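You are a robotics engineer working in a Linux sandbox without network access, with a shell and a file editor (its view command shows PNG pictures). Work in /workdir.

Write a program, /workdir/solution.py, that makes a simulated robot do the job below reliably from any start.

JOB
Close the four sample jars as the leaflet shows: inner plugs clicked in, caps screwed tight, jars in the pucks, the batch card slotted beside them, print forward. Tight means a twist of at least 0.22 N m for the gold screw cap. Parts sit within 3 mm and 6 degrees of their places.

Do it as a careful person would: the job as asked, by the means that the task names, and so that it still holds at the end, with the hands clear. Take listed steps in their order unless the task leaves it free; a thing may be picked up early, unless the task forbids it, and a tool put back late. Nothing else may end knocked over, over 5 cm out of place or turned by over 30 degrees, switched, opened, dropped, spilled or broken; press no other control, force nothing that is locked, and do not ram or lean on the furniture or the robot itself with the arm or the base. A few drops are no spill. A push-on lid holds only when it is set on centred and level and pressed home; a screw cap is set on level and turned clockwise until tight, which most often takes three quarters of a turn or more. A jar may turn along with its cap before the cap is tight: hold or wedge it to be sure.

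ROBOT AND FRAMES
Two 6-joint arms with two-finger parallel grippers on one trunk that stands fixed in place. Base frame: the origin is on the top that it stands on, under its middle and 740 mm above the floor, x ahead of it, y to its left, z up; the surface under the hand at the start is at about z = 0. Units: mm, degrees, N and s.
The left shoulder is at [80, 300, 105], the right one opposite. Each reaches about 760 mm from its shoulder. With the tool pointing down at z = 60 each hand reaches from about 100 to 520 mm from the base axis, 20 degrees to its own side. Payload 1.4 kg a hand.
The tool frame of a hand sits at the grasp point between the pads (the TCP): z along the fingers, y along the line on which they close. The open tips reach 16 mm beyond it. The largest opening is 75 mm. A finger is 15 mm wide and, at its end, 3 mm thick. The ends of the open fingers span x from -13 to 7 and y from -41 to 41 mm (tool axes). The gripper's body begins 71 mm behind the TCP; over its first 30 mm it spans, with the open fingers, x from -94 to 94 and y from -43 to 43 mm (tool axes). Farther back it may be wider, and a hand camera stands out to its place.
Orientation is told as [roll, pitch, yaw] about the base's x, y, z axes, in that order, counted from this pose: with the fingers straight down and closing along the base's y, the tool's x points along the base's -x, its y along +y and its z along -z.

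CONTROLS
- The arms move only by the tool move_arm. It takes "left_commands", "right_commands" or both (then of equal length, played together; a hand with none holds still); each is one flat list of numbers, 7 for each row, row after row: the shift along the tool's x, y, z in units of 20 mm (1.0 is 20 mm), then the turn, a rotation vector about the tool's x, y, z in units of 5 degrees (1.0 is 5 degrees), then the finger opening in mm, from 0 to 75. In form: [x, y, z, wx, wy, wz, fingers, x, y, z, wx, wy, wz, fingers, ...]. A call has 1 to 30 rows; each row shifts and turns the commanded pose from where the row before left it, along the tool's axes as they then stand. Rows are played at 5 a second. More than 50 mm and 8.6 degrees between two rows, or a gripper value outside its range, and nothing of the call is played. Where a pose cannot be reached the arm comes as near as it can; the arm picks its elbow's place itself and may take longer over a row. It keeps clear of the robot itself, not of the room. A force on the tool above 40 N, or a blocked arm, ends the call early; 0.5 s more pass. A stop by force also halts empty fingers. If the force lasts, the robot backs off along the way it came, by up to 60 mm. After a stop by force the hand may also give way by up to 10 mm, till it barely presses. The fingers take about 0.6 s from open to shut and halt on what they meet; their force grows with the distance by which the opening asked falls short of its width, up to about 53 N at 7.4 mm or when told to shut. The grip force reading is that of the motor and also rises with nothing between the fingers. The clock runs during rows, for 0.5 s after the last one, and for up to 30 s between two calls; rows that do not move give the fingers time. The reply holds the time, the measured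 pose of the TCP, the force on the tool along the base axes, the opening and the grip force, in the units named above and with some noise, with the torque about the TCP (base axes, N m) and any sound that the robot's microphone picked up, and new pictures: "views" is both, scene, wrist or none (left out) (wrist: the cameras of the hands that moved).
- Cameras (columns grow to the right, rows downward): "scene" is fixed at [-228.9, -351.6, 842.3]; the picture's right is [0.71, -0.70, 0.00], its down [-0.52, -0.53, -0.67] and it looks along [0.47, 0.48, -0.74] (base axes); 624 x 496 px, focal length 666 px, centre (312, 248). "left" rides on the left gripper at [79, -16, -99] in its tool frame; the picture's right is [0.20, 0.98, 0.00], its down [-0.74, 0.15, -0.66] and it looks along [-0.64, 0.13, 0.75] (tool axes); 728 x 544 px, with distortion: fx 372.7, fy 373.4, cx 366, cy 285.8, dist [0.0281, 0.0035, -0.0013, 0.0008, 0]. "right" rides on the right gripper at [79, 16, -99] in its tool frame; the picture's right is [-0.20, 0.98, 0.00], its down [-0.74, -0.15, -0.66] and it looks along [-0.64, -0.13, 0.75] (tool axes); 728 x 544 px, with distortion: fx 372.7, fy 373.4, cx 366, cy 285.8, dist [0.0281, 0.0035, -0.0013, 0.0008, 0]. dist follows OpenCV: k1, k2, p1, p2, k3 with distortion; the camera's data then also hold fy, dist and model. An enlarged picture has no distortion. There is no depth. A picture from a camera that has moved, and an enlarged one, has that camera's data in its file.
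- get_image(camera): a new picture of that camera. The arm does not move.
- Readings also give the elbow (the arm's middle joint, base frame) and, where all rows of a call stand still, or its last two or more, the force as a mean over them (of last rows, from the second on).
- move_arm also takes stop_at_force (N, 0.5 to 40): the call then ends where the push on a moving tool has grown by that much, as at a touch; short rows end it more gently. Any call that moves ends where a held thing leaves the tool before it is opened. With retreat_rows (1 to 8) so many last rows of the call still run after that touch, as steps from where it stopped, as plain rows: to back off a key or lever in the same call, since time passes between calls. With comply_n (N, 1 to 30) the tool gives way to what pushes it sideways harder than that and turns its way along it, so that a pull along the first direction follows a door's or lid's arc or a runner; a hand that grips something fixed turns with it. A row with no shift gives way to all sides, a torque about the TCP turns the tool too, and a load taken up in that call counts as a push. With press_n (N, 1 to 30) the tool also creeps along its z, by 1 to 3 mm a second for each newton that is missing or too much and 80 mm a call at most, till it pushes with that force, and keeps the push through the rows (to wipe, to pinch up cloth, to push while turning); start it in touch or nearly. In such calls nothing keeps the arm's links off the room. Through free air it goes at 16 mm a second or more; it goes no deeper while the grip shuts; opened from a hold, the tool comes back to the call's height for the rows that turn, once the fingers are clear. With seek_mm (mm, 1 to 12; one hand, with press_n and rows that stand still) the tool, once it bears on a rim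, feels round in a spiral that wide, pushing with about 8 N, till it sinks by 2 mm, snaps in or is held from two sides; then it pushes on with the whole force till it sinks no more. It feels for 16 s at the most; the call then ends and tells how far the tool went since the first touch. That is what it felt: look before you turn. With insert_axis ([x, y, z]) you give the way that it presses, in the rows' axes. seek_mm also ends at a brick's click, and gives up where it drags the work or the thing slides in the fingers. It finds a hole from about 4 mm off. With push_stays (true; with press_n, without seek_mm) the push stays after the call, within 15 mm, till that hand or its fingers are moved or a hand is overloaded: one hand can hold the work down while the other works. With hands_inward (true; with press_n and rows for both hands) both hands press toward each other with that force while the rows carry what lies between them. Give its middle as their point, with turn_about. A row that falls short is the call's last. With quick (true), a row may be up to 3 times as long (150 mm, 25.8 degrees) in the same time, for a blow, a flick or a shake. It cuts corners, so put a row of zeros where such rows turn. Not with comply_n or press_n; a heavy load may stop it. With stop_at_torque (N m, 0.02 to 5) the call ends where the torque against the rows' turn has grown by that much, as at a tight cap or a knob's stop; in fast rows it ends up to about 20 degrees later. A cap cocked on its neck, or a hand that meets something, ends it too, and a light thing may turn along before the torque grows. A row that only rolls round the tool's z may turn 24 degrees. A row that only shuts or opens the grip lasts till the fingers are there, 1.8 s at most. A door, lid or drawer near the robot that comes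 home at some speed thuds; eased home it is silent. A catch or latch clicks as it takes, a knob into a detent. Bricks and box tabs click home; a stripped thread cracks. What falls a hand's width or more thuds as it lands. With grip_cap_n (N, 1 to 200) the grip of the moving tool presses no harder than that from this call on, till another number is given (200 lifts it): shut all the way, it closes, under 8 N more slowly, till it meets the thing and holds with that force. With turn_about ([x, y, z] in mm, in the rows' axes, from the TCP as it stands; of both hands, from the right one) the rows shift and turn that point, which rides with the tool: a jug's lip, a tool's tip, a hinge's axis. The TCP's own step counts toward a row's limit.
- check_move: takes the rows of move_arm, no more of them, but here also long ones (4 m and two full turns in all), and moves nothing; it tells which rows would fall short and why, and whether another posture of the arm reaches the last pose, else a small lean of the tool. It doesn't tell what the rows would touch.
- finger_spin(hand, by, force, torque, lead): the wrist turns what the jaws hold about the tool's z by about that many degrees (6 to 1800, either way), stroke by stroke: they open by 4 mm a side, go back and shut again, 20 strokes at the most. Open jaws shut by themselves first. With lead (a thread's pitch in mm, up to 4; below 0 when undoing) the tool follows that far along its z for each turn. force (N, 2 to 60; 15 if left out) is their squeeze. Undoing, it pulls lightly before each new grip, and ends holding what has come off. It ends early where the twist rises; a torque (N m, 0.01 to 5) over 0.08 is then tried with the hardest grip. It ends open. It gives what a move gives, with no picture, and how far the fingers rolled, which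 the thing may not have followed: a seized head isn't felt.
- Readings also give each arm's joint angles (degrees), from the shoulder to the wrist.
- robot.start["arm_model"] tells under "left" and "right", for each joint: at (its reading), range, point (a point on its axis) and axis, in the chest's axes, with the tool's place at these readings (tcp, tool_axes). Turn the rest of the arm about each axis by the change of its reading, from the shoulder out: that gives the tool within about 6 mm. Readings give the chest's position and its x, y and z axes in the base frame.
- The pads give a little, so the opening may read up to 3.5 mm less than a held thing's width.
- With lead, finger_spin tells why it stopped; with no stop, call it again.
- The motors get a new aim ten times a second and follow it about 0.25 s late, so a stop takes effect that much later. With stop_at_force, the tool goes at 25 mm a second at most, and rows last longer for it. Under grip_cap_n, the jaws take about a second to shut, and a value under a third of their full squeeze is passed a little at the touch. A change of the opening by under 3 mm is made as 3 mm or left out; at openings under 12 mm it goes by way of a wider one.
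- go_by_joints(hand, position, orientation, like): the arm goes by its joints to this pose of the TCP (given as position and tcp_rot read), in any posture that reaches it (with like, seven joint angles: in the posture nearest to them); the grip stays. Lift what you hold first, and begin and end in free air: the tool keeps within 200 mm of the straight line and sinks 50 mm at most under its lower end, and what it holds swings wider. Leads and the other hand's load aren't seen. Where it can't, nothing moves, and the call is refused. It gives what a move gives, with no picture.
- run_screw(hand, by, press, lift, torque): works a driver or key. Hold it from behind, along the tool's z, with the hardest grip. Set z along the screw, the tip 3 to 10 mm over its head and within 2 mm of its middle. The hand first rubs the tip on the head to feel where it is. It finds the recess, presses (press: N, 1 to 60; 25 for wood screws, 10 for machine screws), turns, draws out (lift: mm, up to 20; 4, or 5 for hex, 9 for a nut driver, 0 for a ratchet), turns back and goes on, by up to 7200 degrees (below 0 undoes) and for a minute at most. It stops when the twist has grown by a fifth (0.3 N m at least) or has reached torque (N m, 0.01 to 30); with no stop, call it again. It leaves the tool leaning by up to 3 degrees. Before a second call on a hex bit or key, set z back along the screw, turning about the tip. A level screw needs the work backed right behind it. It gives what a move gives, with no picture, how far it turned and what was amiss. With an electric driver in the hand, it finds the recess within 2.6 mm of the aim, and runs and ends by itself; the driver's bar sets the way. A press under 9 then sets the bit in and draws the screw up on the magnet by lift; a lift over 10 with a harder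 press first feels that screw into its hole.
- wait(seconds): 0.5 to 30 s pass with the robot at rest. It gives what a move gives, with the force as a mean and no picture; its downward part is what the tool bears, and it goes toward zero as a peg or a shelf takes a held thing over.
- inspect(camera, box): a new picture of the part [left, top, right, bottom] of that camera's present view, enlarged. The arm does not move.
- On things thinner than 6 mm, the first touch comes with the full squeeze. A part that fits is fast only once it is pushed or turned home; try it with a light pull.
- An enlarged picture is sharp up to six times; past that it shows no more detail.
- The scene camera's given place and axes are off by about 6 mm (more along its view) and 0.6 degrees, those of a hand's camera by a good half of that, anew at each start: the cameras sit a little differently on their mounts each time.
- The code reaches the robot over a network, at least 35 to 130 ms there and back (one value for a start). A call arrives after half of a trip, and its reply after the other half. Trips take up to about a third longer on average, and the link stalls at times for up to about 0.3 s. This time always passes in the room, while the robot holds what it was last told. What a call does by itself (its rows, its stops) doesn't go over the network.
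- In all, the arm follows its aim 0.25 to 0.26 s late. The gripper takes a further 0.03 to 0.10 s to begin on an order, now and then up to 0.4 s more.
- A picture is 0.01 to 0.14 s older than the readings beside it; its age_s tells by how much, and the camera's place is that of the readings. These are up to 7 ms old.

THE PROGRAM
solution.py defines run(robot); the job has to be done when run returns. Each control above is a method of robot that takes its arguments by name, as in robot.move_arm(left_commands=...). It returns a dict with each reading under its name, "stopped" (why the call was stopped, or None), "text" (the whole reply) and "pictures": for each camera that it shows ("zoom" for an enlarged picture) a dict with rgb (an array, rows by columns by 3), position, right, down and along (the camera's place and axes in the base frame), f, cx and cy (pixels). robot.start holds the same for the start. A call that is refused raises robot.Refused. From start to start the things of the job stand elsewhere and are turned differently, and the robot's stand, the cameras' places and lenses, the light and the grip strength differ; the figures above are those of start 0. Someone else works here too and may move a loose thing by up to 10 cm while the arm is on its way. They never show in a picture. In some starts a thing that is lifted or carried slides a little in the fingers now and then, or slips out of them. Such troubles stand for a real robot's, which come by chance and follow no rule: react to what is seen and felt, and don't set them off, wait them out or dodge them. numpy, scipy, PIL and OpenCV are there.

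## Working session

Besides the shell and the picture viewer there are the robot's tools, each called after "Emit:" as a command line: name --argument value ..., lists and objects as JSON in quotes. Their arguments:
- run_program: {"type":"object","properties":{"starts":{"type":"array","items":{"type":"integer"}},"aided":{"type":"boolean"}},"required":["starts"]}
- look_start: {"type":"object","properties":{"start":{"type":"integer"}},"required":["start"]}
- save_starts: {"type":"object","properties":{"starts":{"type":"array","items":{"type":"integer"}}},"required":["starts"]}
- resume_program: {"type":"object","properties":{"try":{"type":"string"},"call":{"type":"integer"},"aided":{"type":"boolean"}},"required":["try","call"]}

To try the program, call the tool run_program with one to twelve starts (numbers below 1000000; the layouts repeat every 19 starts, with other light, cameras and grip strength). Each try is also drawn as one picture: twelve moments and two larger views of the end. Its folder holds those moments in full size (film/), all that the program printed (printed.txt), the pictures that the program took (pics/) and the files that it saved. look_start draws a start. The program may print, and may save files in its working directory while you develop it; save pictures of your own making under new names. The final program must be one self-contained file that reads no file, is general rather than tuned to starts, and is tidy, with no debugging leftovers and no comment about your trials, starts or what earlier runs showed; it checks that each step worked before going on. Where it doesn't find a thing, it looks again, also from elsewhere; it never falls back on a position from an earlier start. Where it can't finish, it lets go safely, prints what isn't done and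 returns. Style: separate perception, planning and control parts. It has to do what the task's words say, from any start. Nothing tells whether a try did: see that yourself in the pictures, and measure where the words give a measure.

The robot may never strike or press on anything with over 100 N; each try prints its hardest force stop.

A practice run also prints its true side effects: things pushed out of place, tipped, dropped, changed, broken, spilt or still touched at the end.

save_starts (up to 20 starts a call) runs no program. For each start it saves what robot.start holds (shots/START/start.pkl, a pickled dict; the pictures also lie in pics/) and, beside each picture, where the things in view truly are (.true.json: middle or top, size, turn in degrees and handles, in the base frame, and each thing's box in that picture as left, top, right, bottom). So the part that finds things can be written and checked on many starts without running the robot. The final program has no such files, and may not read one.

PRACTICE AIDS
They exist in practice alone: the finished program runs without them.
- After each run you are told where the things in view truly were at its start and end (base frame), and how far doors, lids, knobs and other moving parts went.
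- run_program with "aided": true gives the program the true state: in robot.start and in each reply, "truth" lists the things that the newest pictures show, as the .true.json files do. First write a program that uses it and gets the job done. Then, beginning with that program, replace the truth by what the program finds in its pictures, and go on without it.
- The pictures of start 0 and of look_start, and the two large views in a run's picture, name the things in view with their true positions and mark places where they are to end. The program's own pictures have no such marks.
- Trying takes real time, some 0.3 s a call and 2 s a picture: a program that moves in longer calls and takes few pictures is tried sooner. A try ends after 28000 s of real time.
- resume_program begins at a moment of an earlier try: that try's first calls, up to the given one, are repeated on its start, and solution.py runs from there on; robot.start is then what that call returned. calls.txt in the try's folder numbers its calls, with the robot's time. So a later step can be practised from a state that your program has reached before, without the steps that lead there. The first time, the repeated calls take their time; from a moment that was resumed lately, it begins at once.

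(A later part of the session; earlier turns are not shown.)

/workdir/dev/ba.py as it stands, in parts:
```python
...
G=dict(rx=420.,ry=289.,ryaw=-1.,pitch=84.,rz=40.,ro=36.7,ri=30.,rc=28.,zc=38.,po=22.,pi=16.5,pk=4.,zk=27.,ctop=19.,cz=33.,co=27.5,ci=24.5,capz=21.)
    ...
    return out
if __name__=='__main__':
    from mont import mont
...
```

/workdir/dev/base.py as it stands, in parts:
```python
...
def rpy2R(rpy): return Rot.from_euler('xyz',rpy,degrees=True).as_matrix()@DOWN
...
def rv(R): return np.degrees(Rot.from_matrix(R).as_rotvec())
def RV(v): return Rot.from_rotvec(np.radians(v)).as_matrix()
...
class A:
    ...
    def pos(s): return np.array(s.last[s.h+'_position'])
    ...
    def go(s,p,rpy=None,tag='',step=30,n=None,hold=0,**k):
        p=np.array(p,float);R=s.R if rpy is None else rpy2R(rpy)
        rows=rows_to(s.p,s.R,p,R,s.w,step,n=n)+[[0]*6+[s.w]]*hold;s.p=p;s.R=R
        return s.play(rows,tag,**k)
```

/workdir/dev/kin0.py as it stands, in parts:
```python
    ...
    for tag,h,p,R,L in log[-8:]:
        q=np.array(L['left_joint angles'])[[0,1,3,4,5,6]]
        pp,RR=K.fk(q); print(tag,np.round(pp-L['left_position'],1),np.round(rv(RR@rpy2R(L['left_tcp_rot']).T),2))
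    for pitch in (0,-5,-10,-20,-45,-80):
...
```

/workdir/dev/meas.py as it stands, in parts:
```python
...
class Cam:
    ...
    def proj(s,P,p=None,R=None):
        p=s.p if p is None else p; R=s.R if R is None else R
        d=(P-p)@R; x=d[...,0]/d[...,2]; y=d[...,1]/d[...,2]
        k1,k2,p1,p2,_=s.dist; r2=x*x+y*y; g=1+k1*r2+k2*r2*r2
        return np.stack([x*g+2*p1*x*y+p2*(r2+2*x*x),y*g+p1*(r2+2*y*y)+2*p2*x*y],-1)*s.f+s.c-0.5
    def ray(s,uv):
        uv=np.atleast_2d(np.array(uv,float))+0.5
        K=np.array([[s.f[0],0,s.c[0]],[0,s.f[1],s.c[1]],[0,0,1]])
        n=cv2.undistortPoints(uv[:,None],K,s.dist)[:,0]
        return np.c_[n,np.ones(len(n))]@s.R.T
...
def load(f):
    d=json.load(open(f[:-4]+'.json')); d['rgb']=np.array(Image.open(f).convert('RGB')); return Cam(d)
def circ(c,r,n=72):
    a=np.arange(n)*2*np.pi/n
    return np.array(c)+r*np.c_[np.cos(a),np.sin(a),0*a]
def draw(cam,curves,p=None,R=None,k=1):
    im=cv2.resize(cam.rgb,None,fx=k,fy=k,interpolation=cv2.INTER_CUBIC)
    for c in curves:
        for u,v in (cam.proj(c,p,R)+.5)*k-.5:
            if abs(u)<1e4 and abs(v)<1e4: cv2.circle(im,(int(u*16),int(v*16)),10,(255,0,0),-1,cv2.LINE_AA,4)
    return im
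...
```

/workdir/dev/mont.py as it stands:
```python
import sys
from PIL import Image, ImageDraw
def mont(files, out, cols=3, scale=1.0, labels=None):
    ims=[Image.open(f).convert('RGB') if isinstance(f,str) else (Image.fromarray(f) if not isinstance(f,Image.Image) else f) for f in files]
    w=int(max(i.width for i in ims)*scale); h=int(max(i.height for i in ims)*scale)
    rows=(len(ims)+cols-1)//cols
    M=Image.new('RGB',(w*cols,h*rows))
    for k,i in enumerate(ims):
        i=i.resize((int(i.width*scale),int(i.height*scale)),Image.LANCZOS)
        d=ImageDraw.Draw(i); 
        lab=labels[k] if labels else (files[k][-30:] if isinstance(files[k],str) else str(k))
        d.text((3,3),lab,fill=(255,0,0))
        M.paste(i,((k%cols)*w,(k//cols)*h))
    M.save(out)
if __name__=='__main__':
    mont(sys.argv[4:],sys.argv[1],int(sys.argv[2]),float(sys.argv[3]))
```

View /workdir/v/a.png

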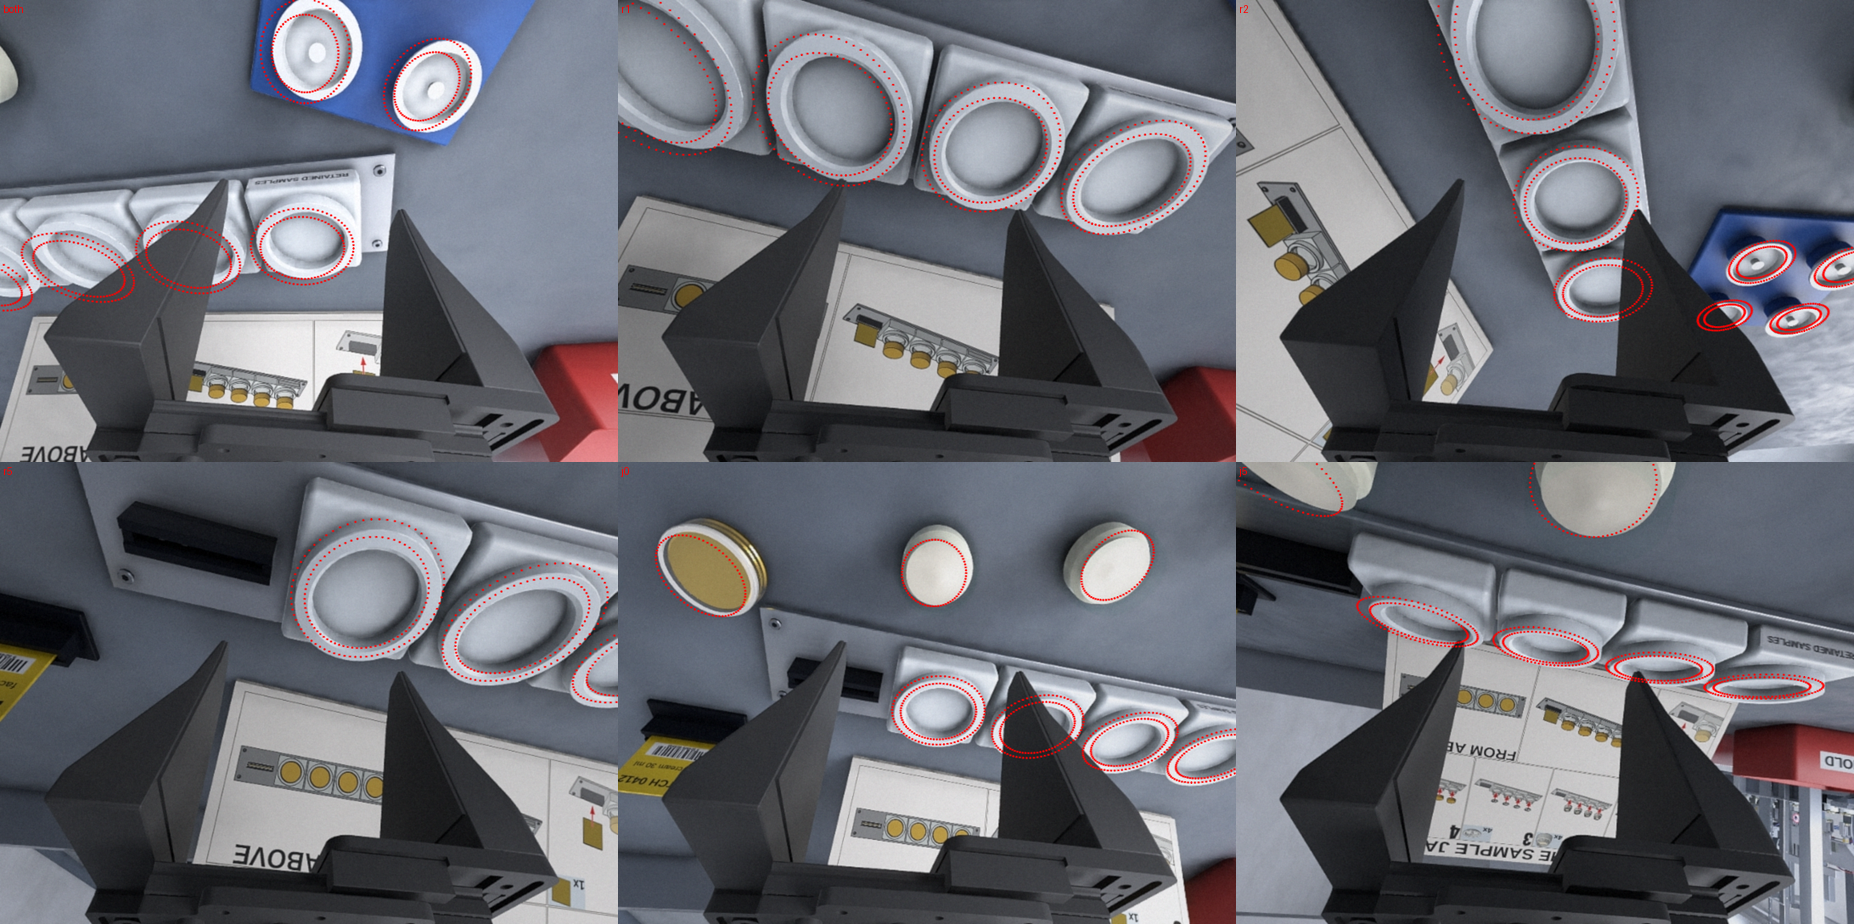

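```bash
cd /workdir; cat > dev/ba2.py <<'E'
from ba import *
from scipy.sparse import lil_matrix
from mont import mont
G.update(zc=37.5,rc=27.5)
def model(G,J=None):
    out=[]
    a=np.radians(G['ryaw']); u=np.array([-np.sin(a),np.cos(a)])
    for k in range(4):
        c=np.array([G['rx'],G['ry']])+(k-1.5)*G['pitch']*u
        out+=[(circ([*c,G['rz']],G['ro']),-1,'ro'),(circ([*c,G['rz']],G['ri']),0,'ri'),(circ([*c,G['zc']],G['rc']),0,'rc')]
    for i in range(4):
        c=np.array([G['bx'],G['by']])+RV([0,0,G['byaw']])[:2,:2]@np.array([[-1,-1],[1,-1],[-1,1],[1,1]][i])*G['bp']
        out+=[(circ([*c,27],G['po']),-1,'po'),(circ([*c,27],G['pi']),1,'pi'),(circ([*c,G['zk']],G['pk'],24),-1,'pk')]
    for i in range(4): out+=[(circ([G[f'jx{i}'],G[f'jy{i}'],G['cz']],G['ctop']),0,'ct')]
    for i in range(4): out+=[(circ([G[f'cx{i}'],G[f'cy{i}'],G['capz']],G['ci']),1,'ci')]
    return out
G.update(bx=286.4,by=478.,byaw=-112.,bp=33.)
for i in range(4): G.update({f'jx{i}':jars[i,0],f'jy{i}':jars[i,1],f'cx{i}':caps[i,0],f'cy{i}':caps[i,1]})
del G['co']
G0=dict(G)
def flat(G):
    M=model(G); X=np.vstack([m[0] for m in M]); T=np.vstack([np.roll(m[0],-1,0)-np.roll(m[0],1,0) for m in M])
    N=np.cross(T,[0,0,1]); N/=np.linalg.norm(N,axis=1)[:,None]
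    return X,T/np.linalg.norm(T,axis=1)[:,None],N,np.concatenate([[m[1]]*len(m[0]) for m in M]),np.concatenate([[m[2]]*len(m[0]) for m in M])
def pose(c,x): return c.p+x[:3],RV(x[3:])@c.R
def edges(c,x,G,L):
    X,T,N,S,nm=flat(G); p,R=pose(c,x)
    uv=c.proj(X,p,R); t=c.proj(X+T*.1,p,R)-uv; n=np.c_[t[:,1],-t[:,0]]; n/=np.linalg.norm(n,axis=1)[:,None]
    n*=np.sign(((c.proj(X+N*.1,p,R)-uv)*n).sum(1))[:,None]
    H,W=c.gray.shape; d=X-p
    ok=(uv[:,0]>8)&(uv[:,0]<W-8)&(uv[:,1]>8)&(uv[:,1]<H-8)&((d@R[:,2])>30)&(-d[:,2]/np.linalg.norm(d,axis=1)>.45)
    if not hasattr(c,'bad'):
        c.bad=cv2.dilate(((c.gray<70)&(np.ptp(c.img,axis=2)<10)).astype(np.uint8),np.ones((9,9)))
    ii=np.clip(uv.astype(int),0,[W-1,H-1]); ok&=c.bad[ii[:,1],ii[:,0]]==0
    L=L*c.f[0]/372
    s=np.arange(-L,L+.01,.25); P=uv[:,None]+n[:,None]*s[None,:,None]
    I=map_coordinates(c.gray,[P[...,1],P[...,0]],order=1,mode='nearest'); g=np.gradient(I,axis=1)*4
    g=cv2.GaussianBlur(g.astype(np.float32),(9,1),1.5)
    g=np.where(S[:,None]==0,np.abs(g),g*S[:,None]); k=(g*np.exp(-.5*(s/L)**2)).argmax(1); a=np.arange(len(k))
    ok&=(g[a,k]>2)&(k>0)&(k<len(s)-1)
    return np.where(ok)[0],P[a,k][ok],n[ok],nm[ok]
def coarse(c):
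    X,T,N,S,nm=flat(G); best=None
    gx=cv2.Sobel(cv2.GaussianBlur(c.gray,(0,0),1.5),cv2.CV_32F,1,0);gy=cv2.Sobel(cv2.GaussianBlur(c.gray,(0,0),1.5),cv2.CV_32F,0,1)
    uv=c.proj(X); t=c.proj(X+T*.1)-uv; n=np.c_[t[:,1],-t[:,0]]; n/=np.linalg.norm(n,axis=1)[:,None]; n*=np.sign(((c.proj(X+N*.1)-uv)*n).sum(1))[:,None]
    H,W=c.gray.shape; ok=(uv[:,0]>0)&(uv[:,0]<W)&(uv[:,1]>0)&(uv[:,1]<H)&((X-c.p)@c.R[:,2]>30)
    X=X[ok];n=n[ok];S=S[ok]
    for dx in np.arange(-10,10.1,1):
      for dy in np.arange(-10,10.1,1):
        for dz in (-6,-3,0,3,6):
            ii=np.clip(c.proj(X,c.p+[dx,dy,dz]).astype(int),0,[W-1,H-1]); g=gx[ii[:,1],ii[:,0]]*n[:,0]+gy[ii[:,1],ii[:,0]]*n[:,1]
            sc=np.clip(np.where(S==0,np.abs(g),g*S),-40,40).sum()
            if best is None or sc>best[0]: best=(sc,[dx,dy,dz,0,0,0])
    return np.array(best[1],float)
if __name__=='__main__':
    V=[v for v in views if v[0] not in('zoom',)]
    xs=[coarse(v[1]) for v in V]
    keys=list(G)
    for it,L in enumerate([6,5,4,4,3,3,2.5,2,2,1.5,1.5,1.5]):
        E=[edges(v[1],x,G,L) for v,x in zip(V,xs)]
        def res(z):
            g=dict(zip(keys,z[:len(keys)])); X=flat(g)[0]; out=[]
            for i,(v,e) in enumerate(zip(V,E)):
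                x=z[len(keys)+6*i:][:6]
                out+=[((v[1].proj(X[e[0]],*pose(v[1],x))-e[1])*e[2]).sum(1),x/[15,15,15,5,5,5]]
            pri=[(g[k]-G0[k])/(.15 if k[:2] in('jx','jy','cx','cy') or k in ('bx','by','byaw') else .02 if k=='bp' else (.3 if it<2 else 10)) for k in keys]
            return np.concatenate(out+[pri])
        z=np.r_[[G[k] for k in keys],np.ravel(xs)]
        m=len(res(z)); Sp=lil_matrix((m,len(z)),dtype=int); Sp[:,:len(keys)]=1; o=0
        for i,e in enumerate(E): Sp[o:o+len(e[0])+6,len(keys)+6*i:len(keys)+6*i+6]=1; o+=len(e[0])+6
        for _ in range(3):
            r=res(z); J=np.zeros((m,len(z)))
            for j in range(len(keys)): d=np.zeros(len(z)); d[j]=1e-3; J[:,j]=(res(z+d)-r)/1e-3
            for j in range(6):
                d=np.zeros(len(z)); d[len(keys)+j::6]=1e-3; col=(res(z+d)-r)/1e-3; o=0
                for i,e in enumerate(E): n=len(e[0])+6; J[o:o+n,len(keys)+6*i+j]=col[o:o+n]; o+=n
            w=1/(1+(r/(L/4))**2); w[-len(keys):]=1
            z=z-np.linalg.solve(J.T@(J*w[:,None]),J.T@(w*r))
        G.update(zip(keys,z)); xs=z[len(keys):].reshape(-1,6)
        print(L,np.median(np.abs(r)))
    print({k:round(float(v),2) for k,v in G.items()})
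    for v,x,e in zip(V,xs,E):
        c=v[1];p,R=pose(c,x); tcp=np.array(v[2]['left_position']); t2=p+RV(x[3:])@(tcp-c.p)
        print(v[0],len(e[0]),'dtcp',np.round(t2-tcp,1),'drot',np.round(x[3:],2),v[2]['left_joint angles'])
    pickle.dump((G,[v[0] for v in V],xs),open('v/ba.pkl','wb'))
    sel=['both','r1','r2','r5','j0','j5']; nm=[v[0] for v in V]
    mont([draw(V[nm.index(n)][1],[m[0] for m in model(G)],*pose(V[nm.index(n)][1],xs[nm.index(n)])) for n in sel],'v/a.png',3,0.85,sel)
E
time python3 dev/ba2.py
```

```text
6 0.8150701748468786
5 0.5408323845432487
4 0.43028139018346134
4 0.39703576098797866
3 0.2930736020530452
3 0.2655877870582299
2.5 0.2413189699830754
2 0.223728957911022
2 0.22471743543622838
1.5 0.1921373470386998
1.5 0.1994879273529609
1.5 0.19465997845029773
{'rx': 419.89, 'ry': 290.25, 'ryaw': 0.06, 'pitch': 83.96, 'rz': 41.04, 'ro': 36.42, 'ri': 29.48, 'rc': 27.5, 'zc': 39.04, 'po': 22.38, 'pi': 17.45, 'pk': 4.25, 'zk': 26.92, 'ctop': 19.02, 'cz': 31.44, 'ci': 24.3, 'capz': 20.69, 'bx': 286.23, 'by': 478.11, 'byaw': -112.03, 'bp': 32.99, 'jx0': 234.17, 'jy0': 332.02, 'cx0': 222.18, 'cy0': 87.92, 'jx1': 292.22, 'jy1': 241.01, 'cx1': 116.0, 'cy1': 77.0, 'jx2': 177.91, 'jy2': 173.07, 'cx2': 352.0, 'cy2': -2.93, 'jx3': 315.71, 'jy3': 137.77, 'cx3': 215.98, 'cy3': -99.98}
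board0 682 dtcp [ 1.7 -2.1  1.8] drot [-1.52 -1.21  1.46] [-44.3, 20.6, 0.0, 83.6, 75.5, 90.0, -24.4]
board1 761 dtcp [ 0.7 -2.7  2.6] drot [-1.56 -0.73  1.47] [-30.6, 18.4, 0.0, 91.6, 70.2, 90.1, -30.2]
board2 824 dtcp [ 0.5 -2.7  3.2] drot [-1.49 -0.64  1.5 ] [-24.5, 15.4, 0.0, 100.1, 64.8, 90.0, -24.3]
both 848 dtcp [-0.8 -2.5  3.1] drot [-1.49 -0.41  1.5 ] [-19.3, 17.3, 0.0, 88.0, 74.5, 90.0, -39.1]
both2 874 dtcp [-0.7 -1.8  3.9] drot [-0.93 -1.03  1.07] [-18.9, 23.4, 0.0, 79.5, 76.7, 90.0, 11.1]
r0 585 dtcp [ 0.2 -1.1  3.6] drot [-1.17 -0.11  1.57] [-10.0, 31.3, 0.0, 67.7, 80.6, 89.9, -9.5]
r1 675 dtcp [ 0.3 -1.2  4.1] drot [-1.04  0.19  1.54] [0.1, 31.6, 0.0, 69.0, 78.8, 89.9, 0.1]
r2 635 dtcp [-1.9  3.5 -4.6] drot [-0.21  0.83  0.82] [-5.6, 27.4, 0.0, 76.5, 76.4, 90.0, 54.2]
r3 489 dtcp [-2.  -0.3  2.9] drot [-1.09  0.36  1.54] [5.3, 27.6, 0.0, 76.3, 76.4, 90.0, -54.6]
r4 644 dtcp [ 0.3 -0.2  3.7] drot [-0.69  0.36  1.54] [10.8, 34.1, 0.0, 65.8, 79.8, 90.1, 10.7]
r5 463 dtcp [-0.6  0.1  2.2] drot [-0.46  0.59  1.34] [22.6, 30.4, 0.0, 71.3, 69.4, 93.7, 22.1]
r6 142 dtcp [-2.3  0.9  0.4] drot [0.12 0.33 0.37] [31.6, 39.3, 0.0, 56.7, 69.9, 95.5, 21.2]
r7 105 dtcp [0.1 2.7 0.1] drot [-2.02  0.02 -1.82] [35.2, 28.9, 0.0, 73.6, 65.3, 81.9, -33.6]
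j0 782 dtcp [-0.6 -1.8  3. ] drot [-0.3   0.41  1.22] [27.4, 18.3, 0.0, 82.8, 79.1, 90.0, 27.1]
j1 598 dtcp [-0.4 -1.9  3.9] drot [-0.73  0.19  1.33] [11.8, 5.4, 0.0, 109.3, 65.6, 90.3, 11.9]
j2 323 dtcp [-0.  -1.5  3.8] drot [-0.75  0.24  1.42] [12.0, 5.2, 0.0, 117.3, 57.2, 90.3, 12.0]
j3 793 dtcp [-0.1 -1.9  3.4] drot [-0.7   0.13  1.44] [12.0, 2.3, 0.0, 106.0, 72.1, 90.3, 12.0]
j4 129 dtcp [-2.8 -1.3  2.1] drot [-0.98  0.35  0.71] [18.0, -27.2, 0.0, 136.9, 36.9, 100.2, 14.9]
j5 63 dtcp [-3.9 -4.4  2.2] drot [ 0.03 -0.11 -1.56] [16.6, -24.4, 0.0, 137.7, 27.9, 100.5, 12.9]
j6 800 dtcp [-0.3 -2.7  3.8] drot [-0.73  0.11  1.29] [11.8, 3.8, 0.0, 104.2, 72.1, 90.2, 11.6]
c0 463 dtcp [-2.   1.   1.5] drot [0.02 0.27 1.32] [49.3, 9.3, 0.0, 102.3, 68.7, 89.9, 9.3]
c1 72 dtcp [-4.3  1.7 -1.4] drot [-0.76 -0.74  0.07] [46.3, 23.0, 0.0, 82.2, 55.0, 92.1, 6.2]
hi 933 dtcp [-2.1 -2.4  3.3] drot [-0.65  0.47  1.07] [20.1, 5.0, 0.0, 81.5, 82.5, 94.0, 19.4]
hi2 1131 dtcp [-1.1 -2.3  4.1] drot [-0.61  0.29  1.31] [16.1, 8.8, 0.0, 80.9, 87.4, 90.9, 16.1]/workdir/dev/ba2.py:34: RuntimeWarning: invalid value encountered in cast
  ii=np.clip(uv.astype(int),0,[W-1,H-1]); ok&=c.bad[ii[:,1],ii[:,0]]==0

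real	0m15.122s
user	0m18.913s
sys	0m0.395s
```

```bash
cd /workdir; cat > dev/racks.py <<'E'
from meas import *
from mont import mont
ims=[];out={}
for s in range(19):
    c=load(f'shots/{s}/pics/000_scene.png')
    xs=np.arange(300,600,2.);ys=np.arange(-350,650,2.); X,Y=np.meshgrid(xs,ys,indexing='ij')
    uv=c.proj(np.stack([X,Y,0*X+41],-1)).astype(np.float32); g=cv2.remap(c.gray,uv[...,0],uv[...,1],cv2.INTER_CUBIC)
    gx=cv2.Sobel(g,cv2.CV_32F,0,1)/8; gy=cv2.Sobel(g,cv2.CV_32F,1,0)/8; m=np.hypot(gx,gy)+3; gx/=m; gy/=m
    a,b=np.meshgrid(np.arange(-22,23)*2.,np.arange(-22,23)*2.,indexing='ij'); r=np.hypot(a,b)+1e-6
    k=(-np.exp(-.5*((r-37)/1.5)**2)+np.exp(-.5*((r-28)/1.5)**2)); k/=np.abs(k).sum()
    S=cv2.filter2D(gx,-1,k*a/r)+cv2.filter2D(gy,-1,k*b/r)
    best=(-9,)
    for yaw in np.arange(-20,20.1,1):
        u=np.array([-np.sin(np.radians(yaw)),np.cos(np.radians(yaw))])*42
        T=sum(cv2.warpAffine(S,np.float32([[1,0,-j*u[1]],[0,1,-j*u[0]]]),S.shape[::-1]) for j in (-1.5,-.5,.5,1.5))
        i=np.unravel_index(T.argmax(),T.shape)
        if T[i]>best[0]: best=(T[i],xs[i[0]],ys[i[1]],yaw,u*2)
    P=np.array([np.array(best[1:3])+j*best[4] for j in (1.5,.5,-.5,-1.5,-2.5)])
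    print(s,np.round(best[:4],2),'L',np.round(np.linalg.norm(P-[60,300],axis=1)),'R',np.round(np.linalg.norm(P-[60,-300],axis=1)))
    ims.append(draw(c,[circ([*p,41],36) for p in P[:4]]))
mont(ims,'v/a.png',5,0.55)
E
python3 dev/racks.py
```

```text
0 [  2.93 406.   146.     1.  ] L [345. 363. 398. 447. 505.] R [667. 598. 532. 473. 422.]
1 [  2.37 424.   342.     0.  ] L [401. 374. 364. 374. 401.] R [850. 775. 702. 631. 565.]
2 [  3.22 436.    52.     0.  ] L [395. 429. 475. 530. 593.] R [608. 545. 487. 439. 402.]
3 [  3.05 406.    54.     0.  ] L [366. 402. 450. 508. 572.] R [592. 526. 466. 414. 375.]
4 [  1.67 412.    56.     0.  ] L [371. 406. 454. 511. 574.] R [597. 531. 472. 420. 381.]
5 [  2.37 422.   300.     0.  ] L [383. 364. 364. 383. 419.] R [811. 737. 665. 596. 532.]
6 [  1.95 420.   350.     0.  ] L [401. 372. 360. 368. 394.] R [855. 780. 707. 636. 569.]
7 [  2.67 422.   312.     0.  ] L [387. 366. 363. 380. 413.] R [822. 748. 675. 606. 541.]
8 [  1.22 388.   170.     0.  ] L [328. 340. 370. 416. 472.] R [680. 608. 539. 475. 419.]
9 [  1.76 422.   294.     0.  ] L [381. 364. 365. 385. 422.] R [806. 732. 660. 592. 528.]
10 [  1.66 394.   136.     0.  ] L [336. 356. 392. 442. 501.] R [654. 583. 517. 456. 403.]
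11 [  1.98 400.   -22.     0.  ] L [392. 440. 498. 562. 631.] R [528. 467. 414. 372. 347.]
12 [  3.17 438.   146.     0.  ] L [379. 394. 426. 470. 525.] R [686. 617. 553. 495. 446.]
13 [  3.11 432.   158.     0.  ] L [372. 385. 415. 458. 512.] R [692. 623. 558. 499. 447.]
14 [  3.29 430.   286.     0.  ] L [387. 371. 374. 396. 433.] R [802. 729. 658. 590. 528.]
15 [  1.76 412.    42.     0.  ] L [376. 413. 462. 521. 586.] R [586. 521. 462. 413. 376.]
16 [  2.86 412.    46.     0.  ] L [375. 411. 460. 518. 582.] R [589. 524. 465. 415. 377.]
17 [  1.77 412.   148.     0.  ] L [353. 369. 402. 449. 505.] R [673. 603. 537. 477. 425.]
18 [  3.02 412.   128.     0.  ] L [355. 375. 412. 461. 519.] R [656. 587. 522. 464. 414.]
```

View /workdir/v/a.png

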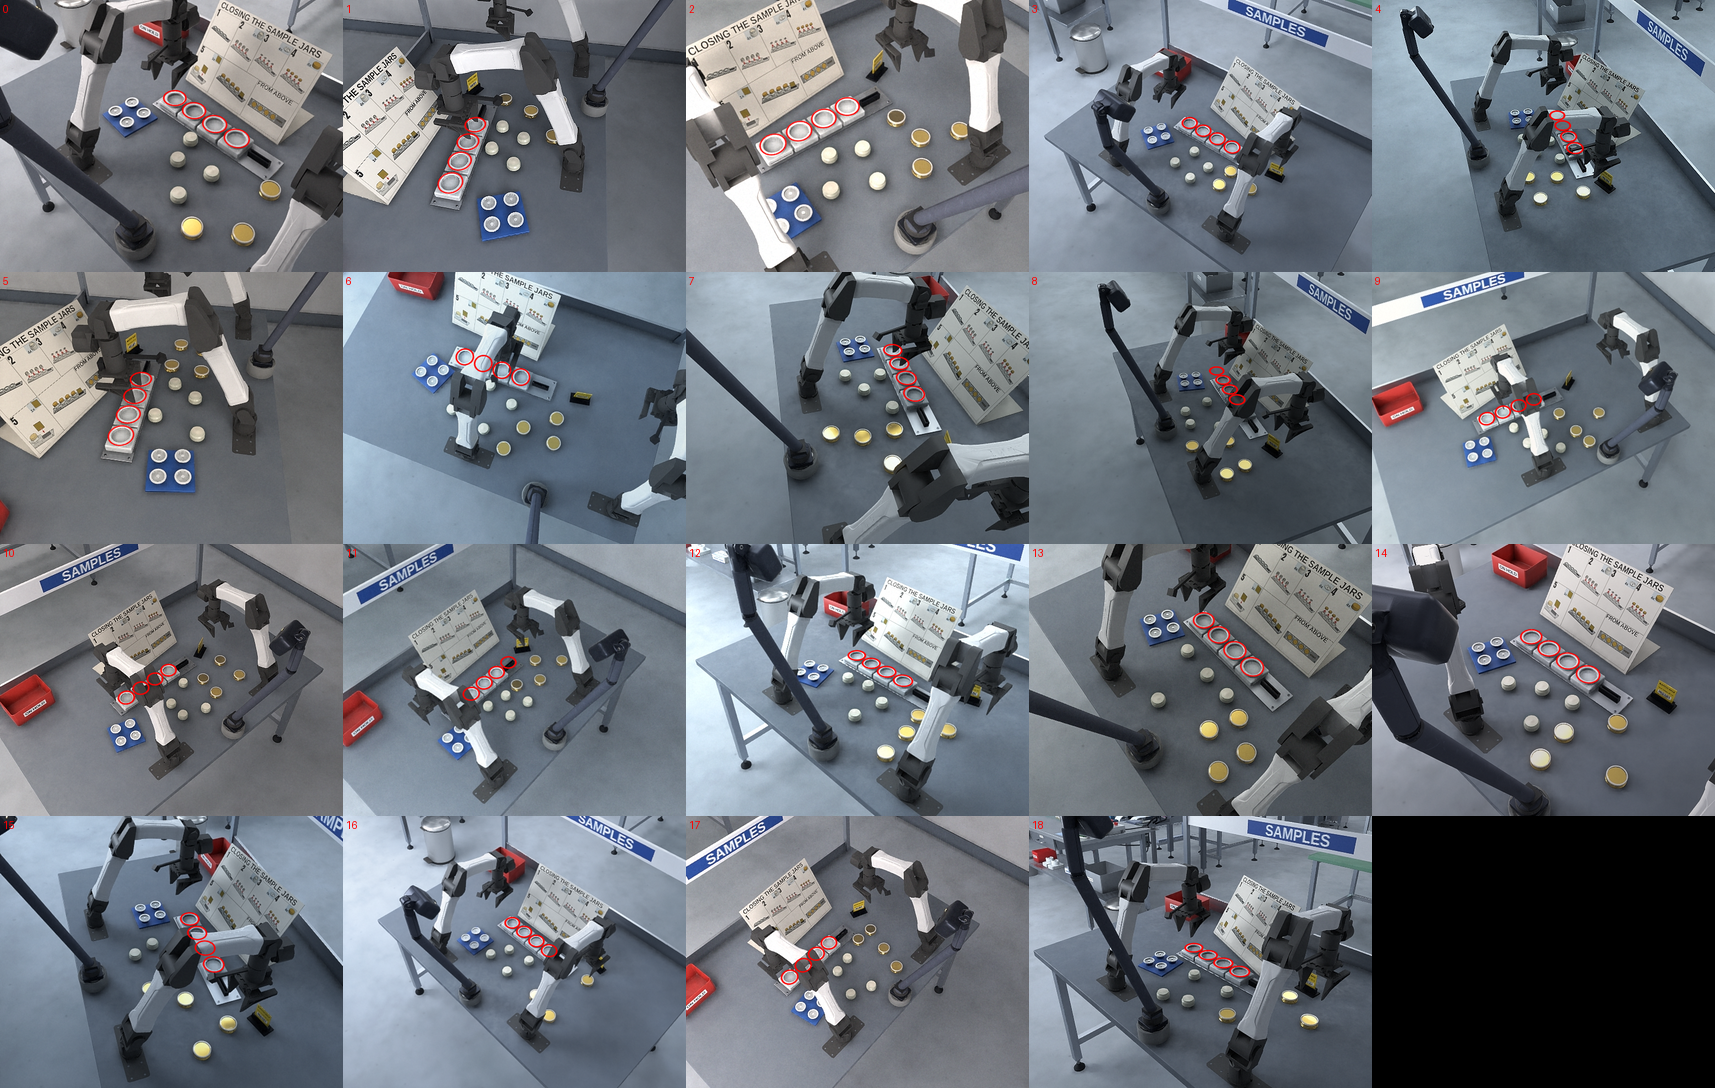

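```bash
cd /workdir; cat > dev/e3.py <<'E'
def run(robot):
    log=[]
    L=A(robot,'left',log);R=A(robot,'right',log)
    def zoom(cam,pic,P,half=60):
        d=np.array(P)-pic['position']; z=d@pic['along']
        u=pic['cx']+pic['f']*(d@pic['right'])/z; v=pic['cy']+pic['f']*(d@pic['down'])/z
        h=half*pic['f']/z;H,W=pic['rgb'].shape[:2]
        box=[int(max(0,u-h*1.33)),int(max(0,v-h)),int(min(W,u+h*1.33)),int(min(H,v+h))]
        r=robot.inspect(camera=cam,box=box); log.append(('zoom',cam,None,None,dict(R.last,pictures=r['pictures'])))
    L.go([250,450,130],[0,0,30])
    L.go([250,160,170],[0,-12,-30])
    L.go([280,80,170],[0,-48,-90],views='wrist')
    R.go([280,-100,150],[0,-5,0],views='wrist')
    R.go([290,-10,130],[0,0,0],views='wrist')
    for w,yaw in ((75,0),(8,0),(8,80),(30,80),(0,0)):
        R.w=w
        R.go([290,-10,130],[0,0,yaw],hold=5,views='wrist')
        pic=robot.get_image(camera='left')['pictures']['left']
        zoom('left',pic,R.pos()+[0,0,10],45)
    pickle.dump(log,open('log.pkl','wb'))
E
cat dev/base.py dev/e3.py > solution.py
```

```text
(no output)
```

Emit:
run_program --starts '[14]' --aided true

```text
start 14: the program ran to its end; ended at 23 s after 20 calls; force stops 0; side effects: none; picture: runs/005_start14/film.png
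truly, at the start (base frame, mm): sample jar middle [234.0, 332.0, 21.0], turned 86.0 degrees; sample jar middle [292.0, 241.0, 21.0], turned 4.0 degrees; sample jar middle [178.0, 173.0, 21.0], turned -93.0 degrees; sample jar middle [316.0, 138.0, 21.0], turned -163.0 degrees; batch card middle [514.0, -51.0, 47.0], turned -92.0 degrees; white inner plug middle [268.0, 521.0, 24.0], turned -112.0 degrees; gold screw cap middle [222.0, 88.0, 11.0], turned -110.0 degrees; white inner plug middle [244.0, 460.0, 24.0], turned -112.0 degrees; gold screw cap middle [116.0, 77.0, 11.0], turned -99.0 degrees; white inner plug middle [329.0, 496.0, 24.0], turned -112.0 degrees; gold screw cap middle [352.0, -3.0, 11.0], turned 85.0 degrees; white inner plug middle [305.0, 435.0, 24.0], turned -112.0 degrees; gold screw cap middle [216.0, -100.0, 11.0], turned 150.0 degrees; plug board middle [286.0, 478.0, 10.0], turned -112.0 degrees; card stand middle [514.0, -51.0, 14.0], turned -92.0 degrees
truly, at the end (base frame, mm): sample jar middle [234.0, 332.0, 21.0], turned 86.0 degrees; sample jar middle [292.0, 241.0, 21.0], turned 4.0 degrees; sample jar middle [178.0, 173.0, 21.0], turned -93.0 degrees; sample jar middle [316.0, 138.0, 21.0], turned -163.0 degrees; batch card middle [514.0, -51.0, 47.0], turned -92.0 degrees; white inner plug middle [268.0, 521.0, 24.0], turned -112.0 degrees; gold screw cap middle [222.0, 88.0, 11.0], turned -110.0 degrees; white inner plug middle [244.0, 460.0, 24.0], turned -112.0 degrees; gold screw cap middle [116.0, 77.0, 11.0], turned -99.0 degrees; white inner plug middle [329.0, 496.0, 24.0], turned -112.0 degrees; gold screw cap middle [352.0, -3.0, 11.0], turned 85.0 degrees; white inner plug middle [305.0, 435.0, 24.0], turned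 -112.0 degrees; gold screw cap middle [216.0, -100.0, 11.0], turned 150.0 degrees; card stand middle [514.0, -51.0, 14.0], turned -92.0 degrees; leaflet middle [642.0, 298.0, 133.0], turned -94.0 degrees; plug board middle [286.0, 478.0, 10.0], turned -112.0 degrees
 t 2.1 pos [251.1, 451.4, 128.5] rot [0.1, 0.0, 30.3] err [ 1.1  1.4 -1.5] [0.1 0.1 0.3] F [2.7, 2.5, 1.3] T [0.04, 0.03, -0.02] w 75.0 0.1 q [-37.1, 3.3, 0.0, 100.5, 76.2, 90.1, -6.8] 
 t 4.6 pos [250.0, 161.6, 169.9] rot [-0.3, -11.9, -30.0] err [ 0.   1.6 -0.1] [-0.2  0.2 -0.1] F [-2.4, 1.2, -1.0] T [0.03, -0.01, 0.03] w 75.0 0.1 q [35.7, -8.5, 0.0, 101.3, 75.4, 90.9, 5.5] 
 t 7.2 pos [279.5, 81.6, 170.6] rot [0.2, -48.1, -90.1] err [-0.5  1.6  0.6] [-0.1 -0.1  0. ] F [0.0, -0.9, 0.7] T [0.07, 0.01, 0.08] w 75.0 0.0 q [29.5, -12.1, 0.0, 112.2, 51.0, 49.8, -49.7] 
 t 9.3 pos [278.8, -98.7, 148.6] rot [0.0, -4.6, 0.2] err [-1.2  1.3 -1.4] [-0.   0.4  0.2] F [1.3, 0.6, 0.4] T [0.02, 0.03, -0.01] w 75.0 0.1 q [38.9, 9.8, 0.0, 87.9, 78.7, 92.9, 38.6] 
 t 10.7 pos [290.4, -10.2, 130.2] rot [-0.2, -0.2, 0.1] err [ 0.4 -0.2  0.2] [-0.2 -0.2  0.1] F [-2.4, -4.0, -1.4] T [0.01, -0.03, 0.03] w 75.0 0.0 q [46.7, 29.4, 0.0, 66.2, 84.4, 90.2, 46.5] 
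 t 12.5 pos [290.7, -10.1, 130.3] rot [-0.1, -0.2, 0.1] err [ 0.7 -0.1  0.3] [-0.1 -0.2  0.1] F [-0.9, -1.4, -1.5] T [-0.02, -0.03, 0.01] w 75.0 0.0 q [46.7, 29.4, 0.0, 66.2, 84.3, 90.3, 46.5] 
 t 14.8 pos [290.5, -10.1, 131.1] rot [-0.2, -0.2, 0.2] err [ 0.5 -0.1  1.1] [-0.2 -0.2  0.2] F [-1.2, -1.1, -1.7] T [0.05, -0.01, -0.02] w 8.9 0.1 q [46.7, 29.5, 0.0, 65.9, 84.6, 90.3, 46.5] 
 t 16.3 pos [291.0, -9.8, 131.2] rot [-0.2, -0.2, 23.3] err [1.  0.2 1.2] [  0.   -0.3 -56.7] F [1.4, 1.6, 1.3] T [0.01, 0.02, -0.09] w 8.9 0.0 q [48.7, 32.3, 0.0, 61.6, 86.0, 90.3, 25.4] 
 t 18.4 pos [290.8, -9.2, 129.6] rot [-0.3, -0.1, 23.6] err [ 0.8  0.8 -0.4] [ -0.1  -0.3 -56.4] F [0.2, 0.8, 0.1] T [-0.03, -0.02, -0.04] w 29.8 0.1 q [48.8, 32.6, 0.0, 61.5, 86.0, 90.3, 25.2] 
 t 22.4 pos [290.7, -9.0, 128.6] rot [-0.1, -0.3, -56.0] err [ 0.7  1.  -1.4] [ -0.2  -0.2 -56. ] F [-0.2, 1.2, 1.0] T [-0.01, 0.0, 0.04] w 0.0 38.7 q [45.0, 19.8, 0.0, 80.4, 80.0, 90.3, 101.0]
```

```bash
cd /workdir; python3 dev/mont.py v/a.png 3 0.85 $(ls runs/005_start14/pics/*_zoom.png | head -9) $(ls runs/005_start14/pics/*_right.png | tail -4 | head -1); python3 -c "
import pickle
log=pickle.load(open('runs/005_start14/log.pkl','rb'))
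for l in log:
    for x in l[4]['text'].split('\n'):
        if 'reach' in x or 'short' in x: print(x)"
```

```text
right hand out of reach, approached as far as the arm can: row 4 (row 4: the arm would meet the other arm; short by 0.0 mm and 3.0 degrees)
right hand out of reach, approached as far as the arm can: row 4 (row 4: the arm would meet the other arm; short by 0.0 mm and 3.0 degrees)
```

View /workdir/v/a.png

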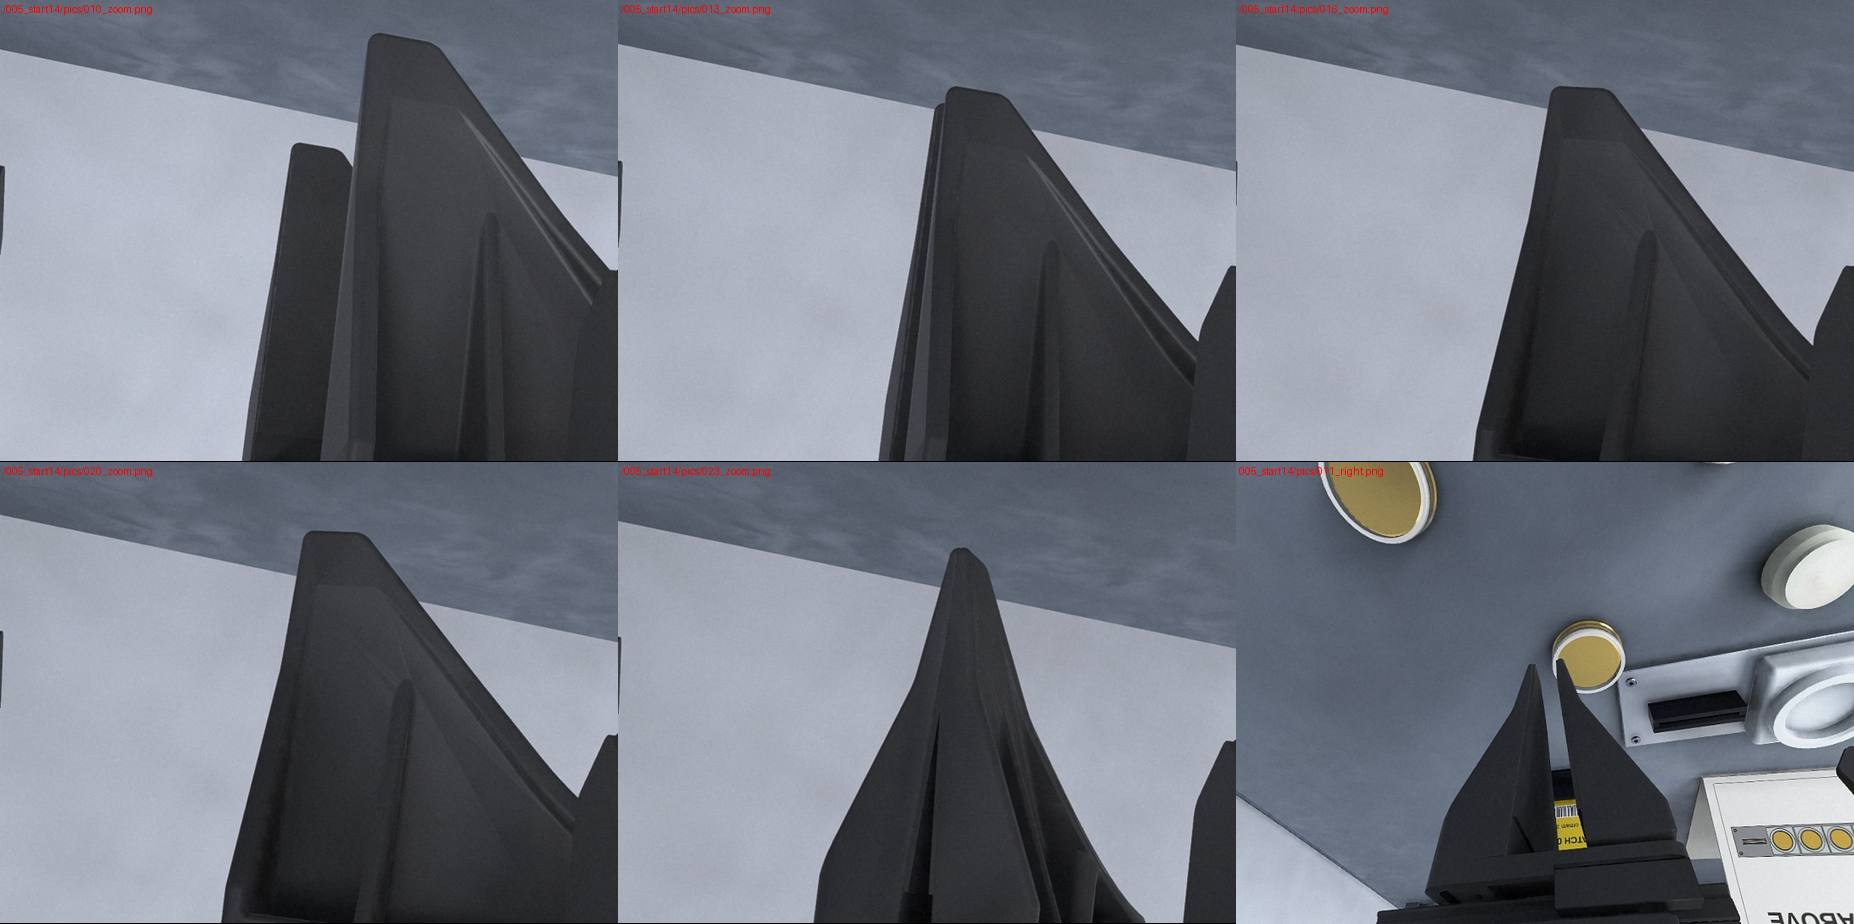

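```bash
cd /workdir; python3 - <<'E'
import sys; sys.path.insert(0,'dev')
from meas import *
log=pickle.load(open('runs/005_start14/log.pkl','rb'))
Z=[l for l in log if l[0]=='zoom']
L=Z[1][4]; c=Cam(L['pictures']['zoom']); p=np.array(L['right_position']);R=rpy2R(L['right_tcp_rot'])
m=((c.gray<85)&(np.ptp(c.img,axis=2)<12)).astype(np.uint8)
for (u,v) in [(330,90),(337,86),(380,93),(392,100),(450,180),(520,280),(580,345),(326,150),(318,300),(305,450)]:
    r=c.ray([u/.85,v/.85])[0]; o=R.T@(c.p-p); r=R.T@r; t=(5.5-o[1])/r[1]; print((u,v),np.round(o+t*r,1))
# own-camera view of the tips
for l in log:
    if l[0]=='' and l[1]=='right' and l[4].get('pictures'):
        L=l[4]; c=Cam(L['pictures']['right']); p=np.array(L['right_position']);R=rpy2R(L['right_tcp_rot']); w=L['right_width']
        print(w,np.round(R.T@(c.p-p),1),np.round((R.T@c.R).T,3).tolist(),c.f,c.c,c.dist)
E
```

```text
(330, 90) [ 1.   5.5 16. ]
(337, 86) [-0.2  5.5 17. ]
(380, 93) [-8.6  5.5 17.2]
(392, 100) [-11.1   5.5  16.3]
(450, 180) [-24.5   5.5   3.2]
(520, 280) [-41.1   5.5 -13.5]
(580, 345) [-54.9   5.5 -24. ]
(326, 150) [0.  5.5 4.6]
(318, 300) [ -2.7   5.5 -23.7]
(305, 450) [ -4.6   5.5 -52. ]
75.0 [  77.7   16.3 -100.1] [[-0.205, 0.979, -0.001], [-0.737, -0.155, -0.657], [-0.644, -0.134, 0.754]] [372.7 373.4] [366.  285.8] [ 0.0281  0.0035 -0.0013  0.0008  0.    ]
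75.0 [  77.4   16.2 -100.1] [[-0.204, 0.979, -0.001], [-0.738, -0.155, -0.657], [-0.643, -0.133, 0.754]] [372.7 373.4] [366.  285.8] [ 0.0281  0.0035 -0.0013  0.0008  0.    ]
75.0 [  77.6   16.3 -100. ] [[-0.204, 0.979, -0.0], [-0.737, -0.154, -0.658], [-0.644, -0.134, 0.753]] [372.7 373.4] [366.  285.8] [ 0.0281  0.0035 -0.0013  0.0008  0.    ]
8.9 [ 77.5  16.1 -99.9] [[-0.205, 0.979, 0.0], [-0.739, -0.154, -0.656], [-0.642, -0.135, 0.755]] [372.7 373.4] [366.  285.8] [ 0.0281  0.0035 -0.0013  0.0008  0.    ]
8.9 [ 77.9  15.3 -99.8] [[-0.204, 0.979, -0.001], [-0.737, -0.154, -0.658], [-0.644, -0.134, 0.753]] [372.7 373.4] [366.  285.8] [ 0.0281  0.0035 -0.0013  0.0008  0.    ]
29.8 [  77.7   15.6 -100. ] [[-0.206, 0.979, -0.001], [-0.738, -0.156, -0.657], [-0.643, -0.134, 0.754]] [372.7 373.4] [366.  285.8] [ 0.0281  0.0035 -0.0013  0.0008  0.    ]
0.0 [  77.8   17.4 -100. ] [[-0.205, 0.979, -0.001], [-0.738, -0.155, -0.657], [-0.643, -0.134, 0.754]] [372.7 373.4] [366.  285.8] [ 0.0281  0.0035 -0.0013  0.0008  0.    ]
```

```bash
cd /workdir; cat > dev/tips.py <<'E'
from meas import *
from mont import mont
ims=[]
for h in('left','right'):
  for s in range(19):
    st=pickle.load(open(f'shots/{s}/start.pkl','rb')); c=Cam(st['pictures'][h]); p=np.array(st[h+'_position']);R=rpy2R(st[h+'_tcp_rot'])
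    uv=c.proj(p+np.array([[5,-38.5,16],[5,38.5,16]])@R.T)
    if h=='left': print(h,s,np.round(R.T@(c.p-p),1),np.round(rv(R.T@c.R),2),c.f,c.c,c.dist[:2],c.rgb.shape)
    if s<9:
      for u,v in uv:
        u0,v0=int(u)-30,int(v)-20
        im=cv2.resize(np.clip(c.rgb[v0:v0+60,u0:u0+60]*1.6,0,255).astype(np.uint8),None,fx=3.4,fy=3.4,interpolation=cv2.INTER_CUBIC)
        cv2.circle(im,(int((u-u0+.5)*3.4),int((v-v0+.5)*3.4)),2,(255,0,0),-1); ims.append(im)
mont(ims,'v/a.png',9,0.9)
E
python3 dev/tips.py
```

```text
left 0 [ 79.2 -16.5 -97.9] [-34.22 -27.96  74.73] [372.7 373.4] [366.  285.8] [0.0281 0.0035] (544, 728, 3)
left 1 [ 79.4 -16.  -98.5] [-34.37 -28.03  74.71] [372.7 373.4] [366.  285.8] [0.0281 0.0035] (544, 728, 3)
left 2 [ 79.5 -16.3 -98.2] [-34.43 -28.    74.68] [372.7 373.4] [366.  285.8] [0.0281 0.0035] (544, 728, 3)
left 3 [ 78.9 -16.6 -98.3] [-34.32 -27.91  74.75] [372.7 373.4] [366.  285.8] [0.0281 0.0035] (544, 728, 3)
left 4 [ 78.9 -16.2 -98. ] [-34.28 -27.92  74.56] [372.7 373.4] [366.  285.8] [0.0281 0.0035] (544, 728, 3)
left 5 [ 78.8 -16.6 -98.3] [-34.33 -27.96  74.65] [372.7 373.4] [366.  285.8] [0.0281 0.0035] (544, 728, 3)
left 6 [ 79.  -16.7 -97.9] [-34.44 -27.96  74.72] [372.7 373.4] [366.  285.8] [0.0281 0.0035] (544, 728, 3)
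left 7 [ 78.7 -16.1 -98.5] [-34.3  -28.09  74.71] [372.7 373.4] [366.  285.8] [0.0281 0.0035] (544, 728, 3)
left 8 [ 78.7 -16.6 -98.2] [-34.43 -28.04  74.61] [372.7 373.4] [366.  285.8] [0.0281 0.0035] (544, 728, 3)
left 9 [ 79.3 -16.7 -98.2] [-34.31 -28.03  74.64] [372.7 373.4] [366.  285.8] [0.0281 0.0035] (544, 728, 3)
left 10 [ 79.2 -16.3 -98.6] [-34.28 -28.02  74.81] [372.7 373.4] [366.  285.8] [0.0281 0.0035] (544, 728, 3)
left 11 [ 79.4 -16.2 -98.1] [-34.32 -28.04  74.73] [372.7 373.4] [366.  285.8] [0.0281 0.0035] (544, 728, 3)
left 12 [ 79.  -16.9 -98.1] [-34.28 -28.07  74.67] [372.7 373.4] [366.  285.8] [0.0281 0.0035] (544, 728, 3)
left 13 [ 78.8 -16.1 -98.5] [-34.32 -28.03  74.66] [372.7 373.4] [366.  285.8] [0.0281 0.0035] (544, 728, 3)
left 14 [ 78.7 -16.4 -98.2] [-34.42 -27.99  74.8 ] [372.7 373.4] [366.  285.8] [0.0281 0.0035] (544, 728, 3)
left 15 [ 79.2 -16.7 -98.2] [-34.31 -27.89  74.71] [372.7 373.4] [366.  285.8] [0.0281 0.0035] (544, 728, 3)
left 16 [ 79.1 -15.9 -98.4] [-34.27 -28.07  74.59] [372.7 373.4] [366.  285.8] [0.0281 0.0035] (544, 728, 3)
left 17 [ 79.  -16.5 -98. ] [-34.48 -27.85  74.78] [372.7 373.4] [366.  285.8] [0.0281 0.0035] (544, 728, 3)
left 18 [ 78.5 -16.7 -98.1] [-34.37 -28.01  74.65] [372.7 373.4] [366.  285.8] [0.0281 0.0035] (544, 728, 3)
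```

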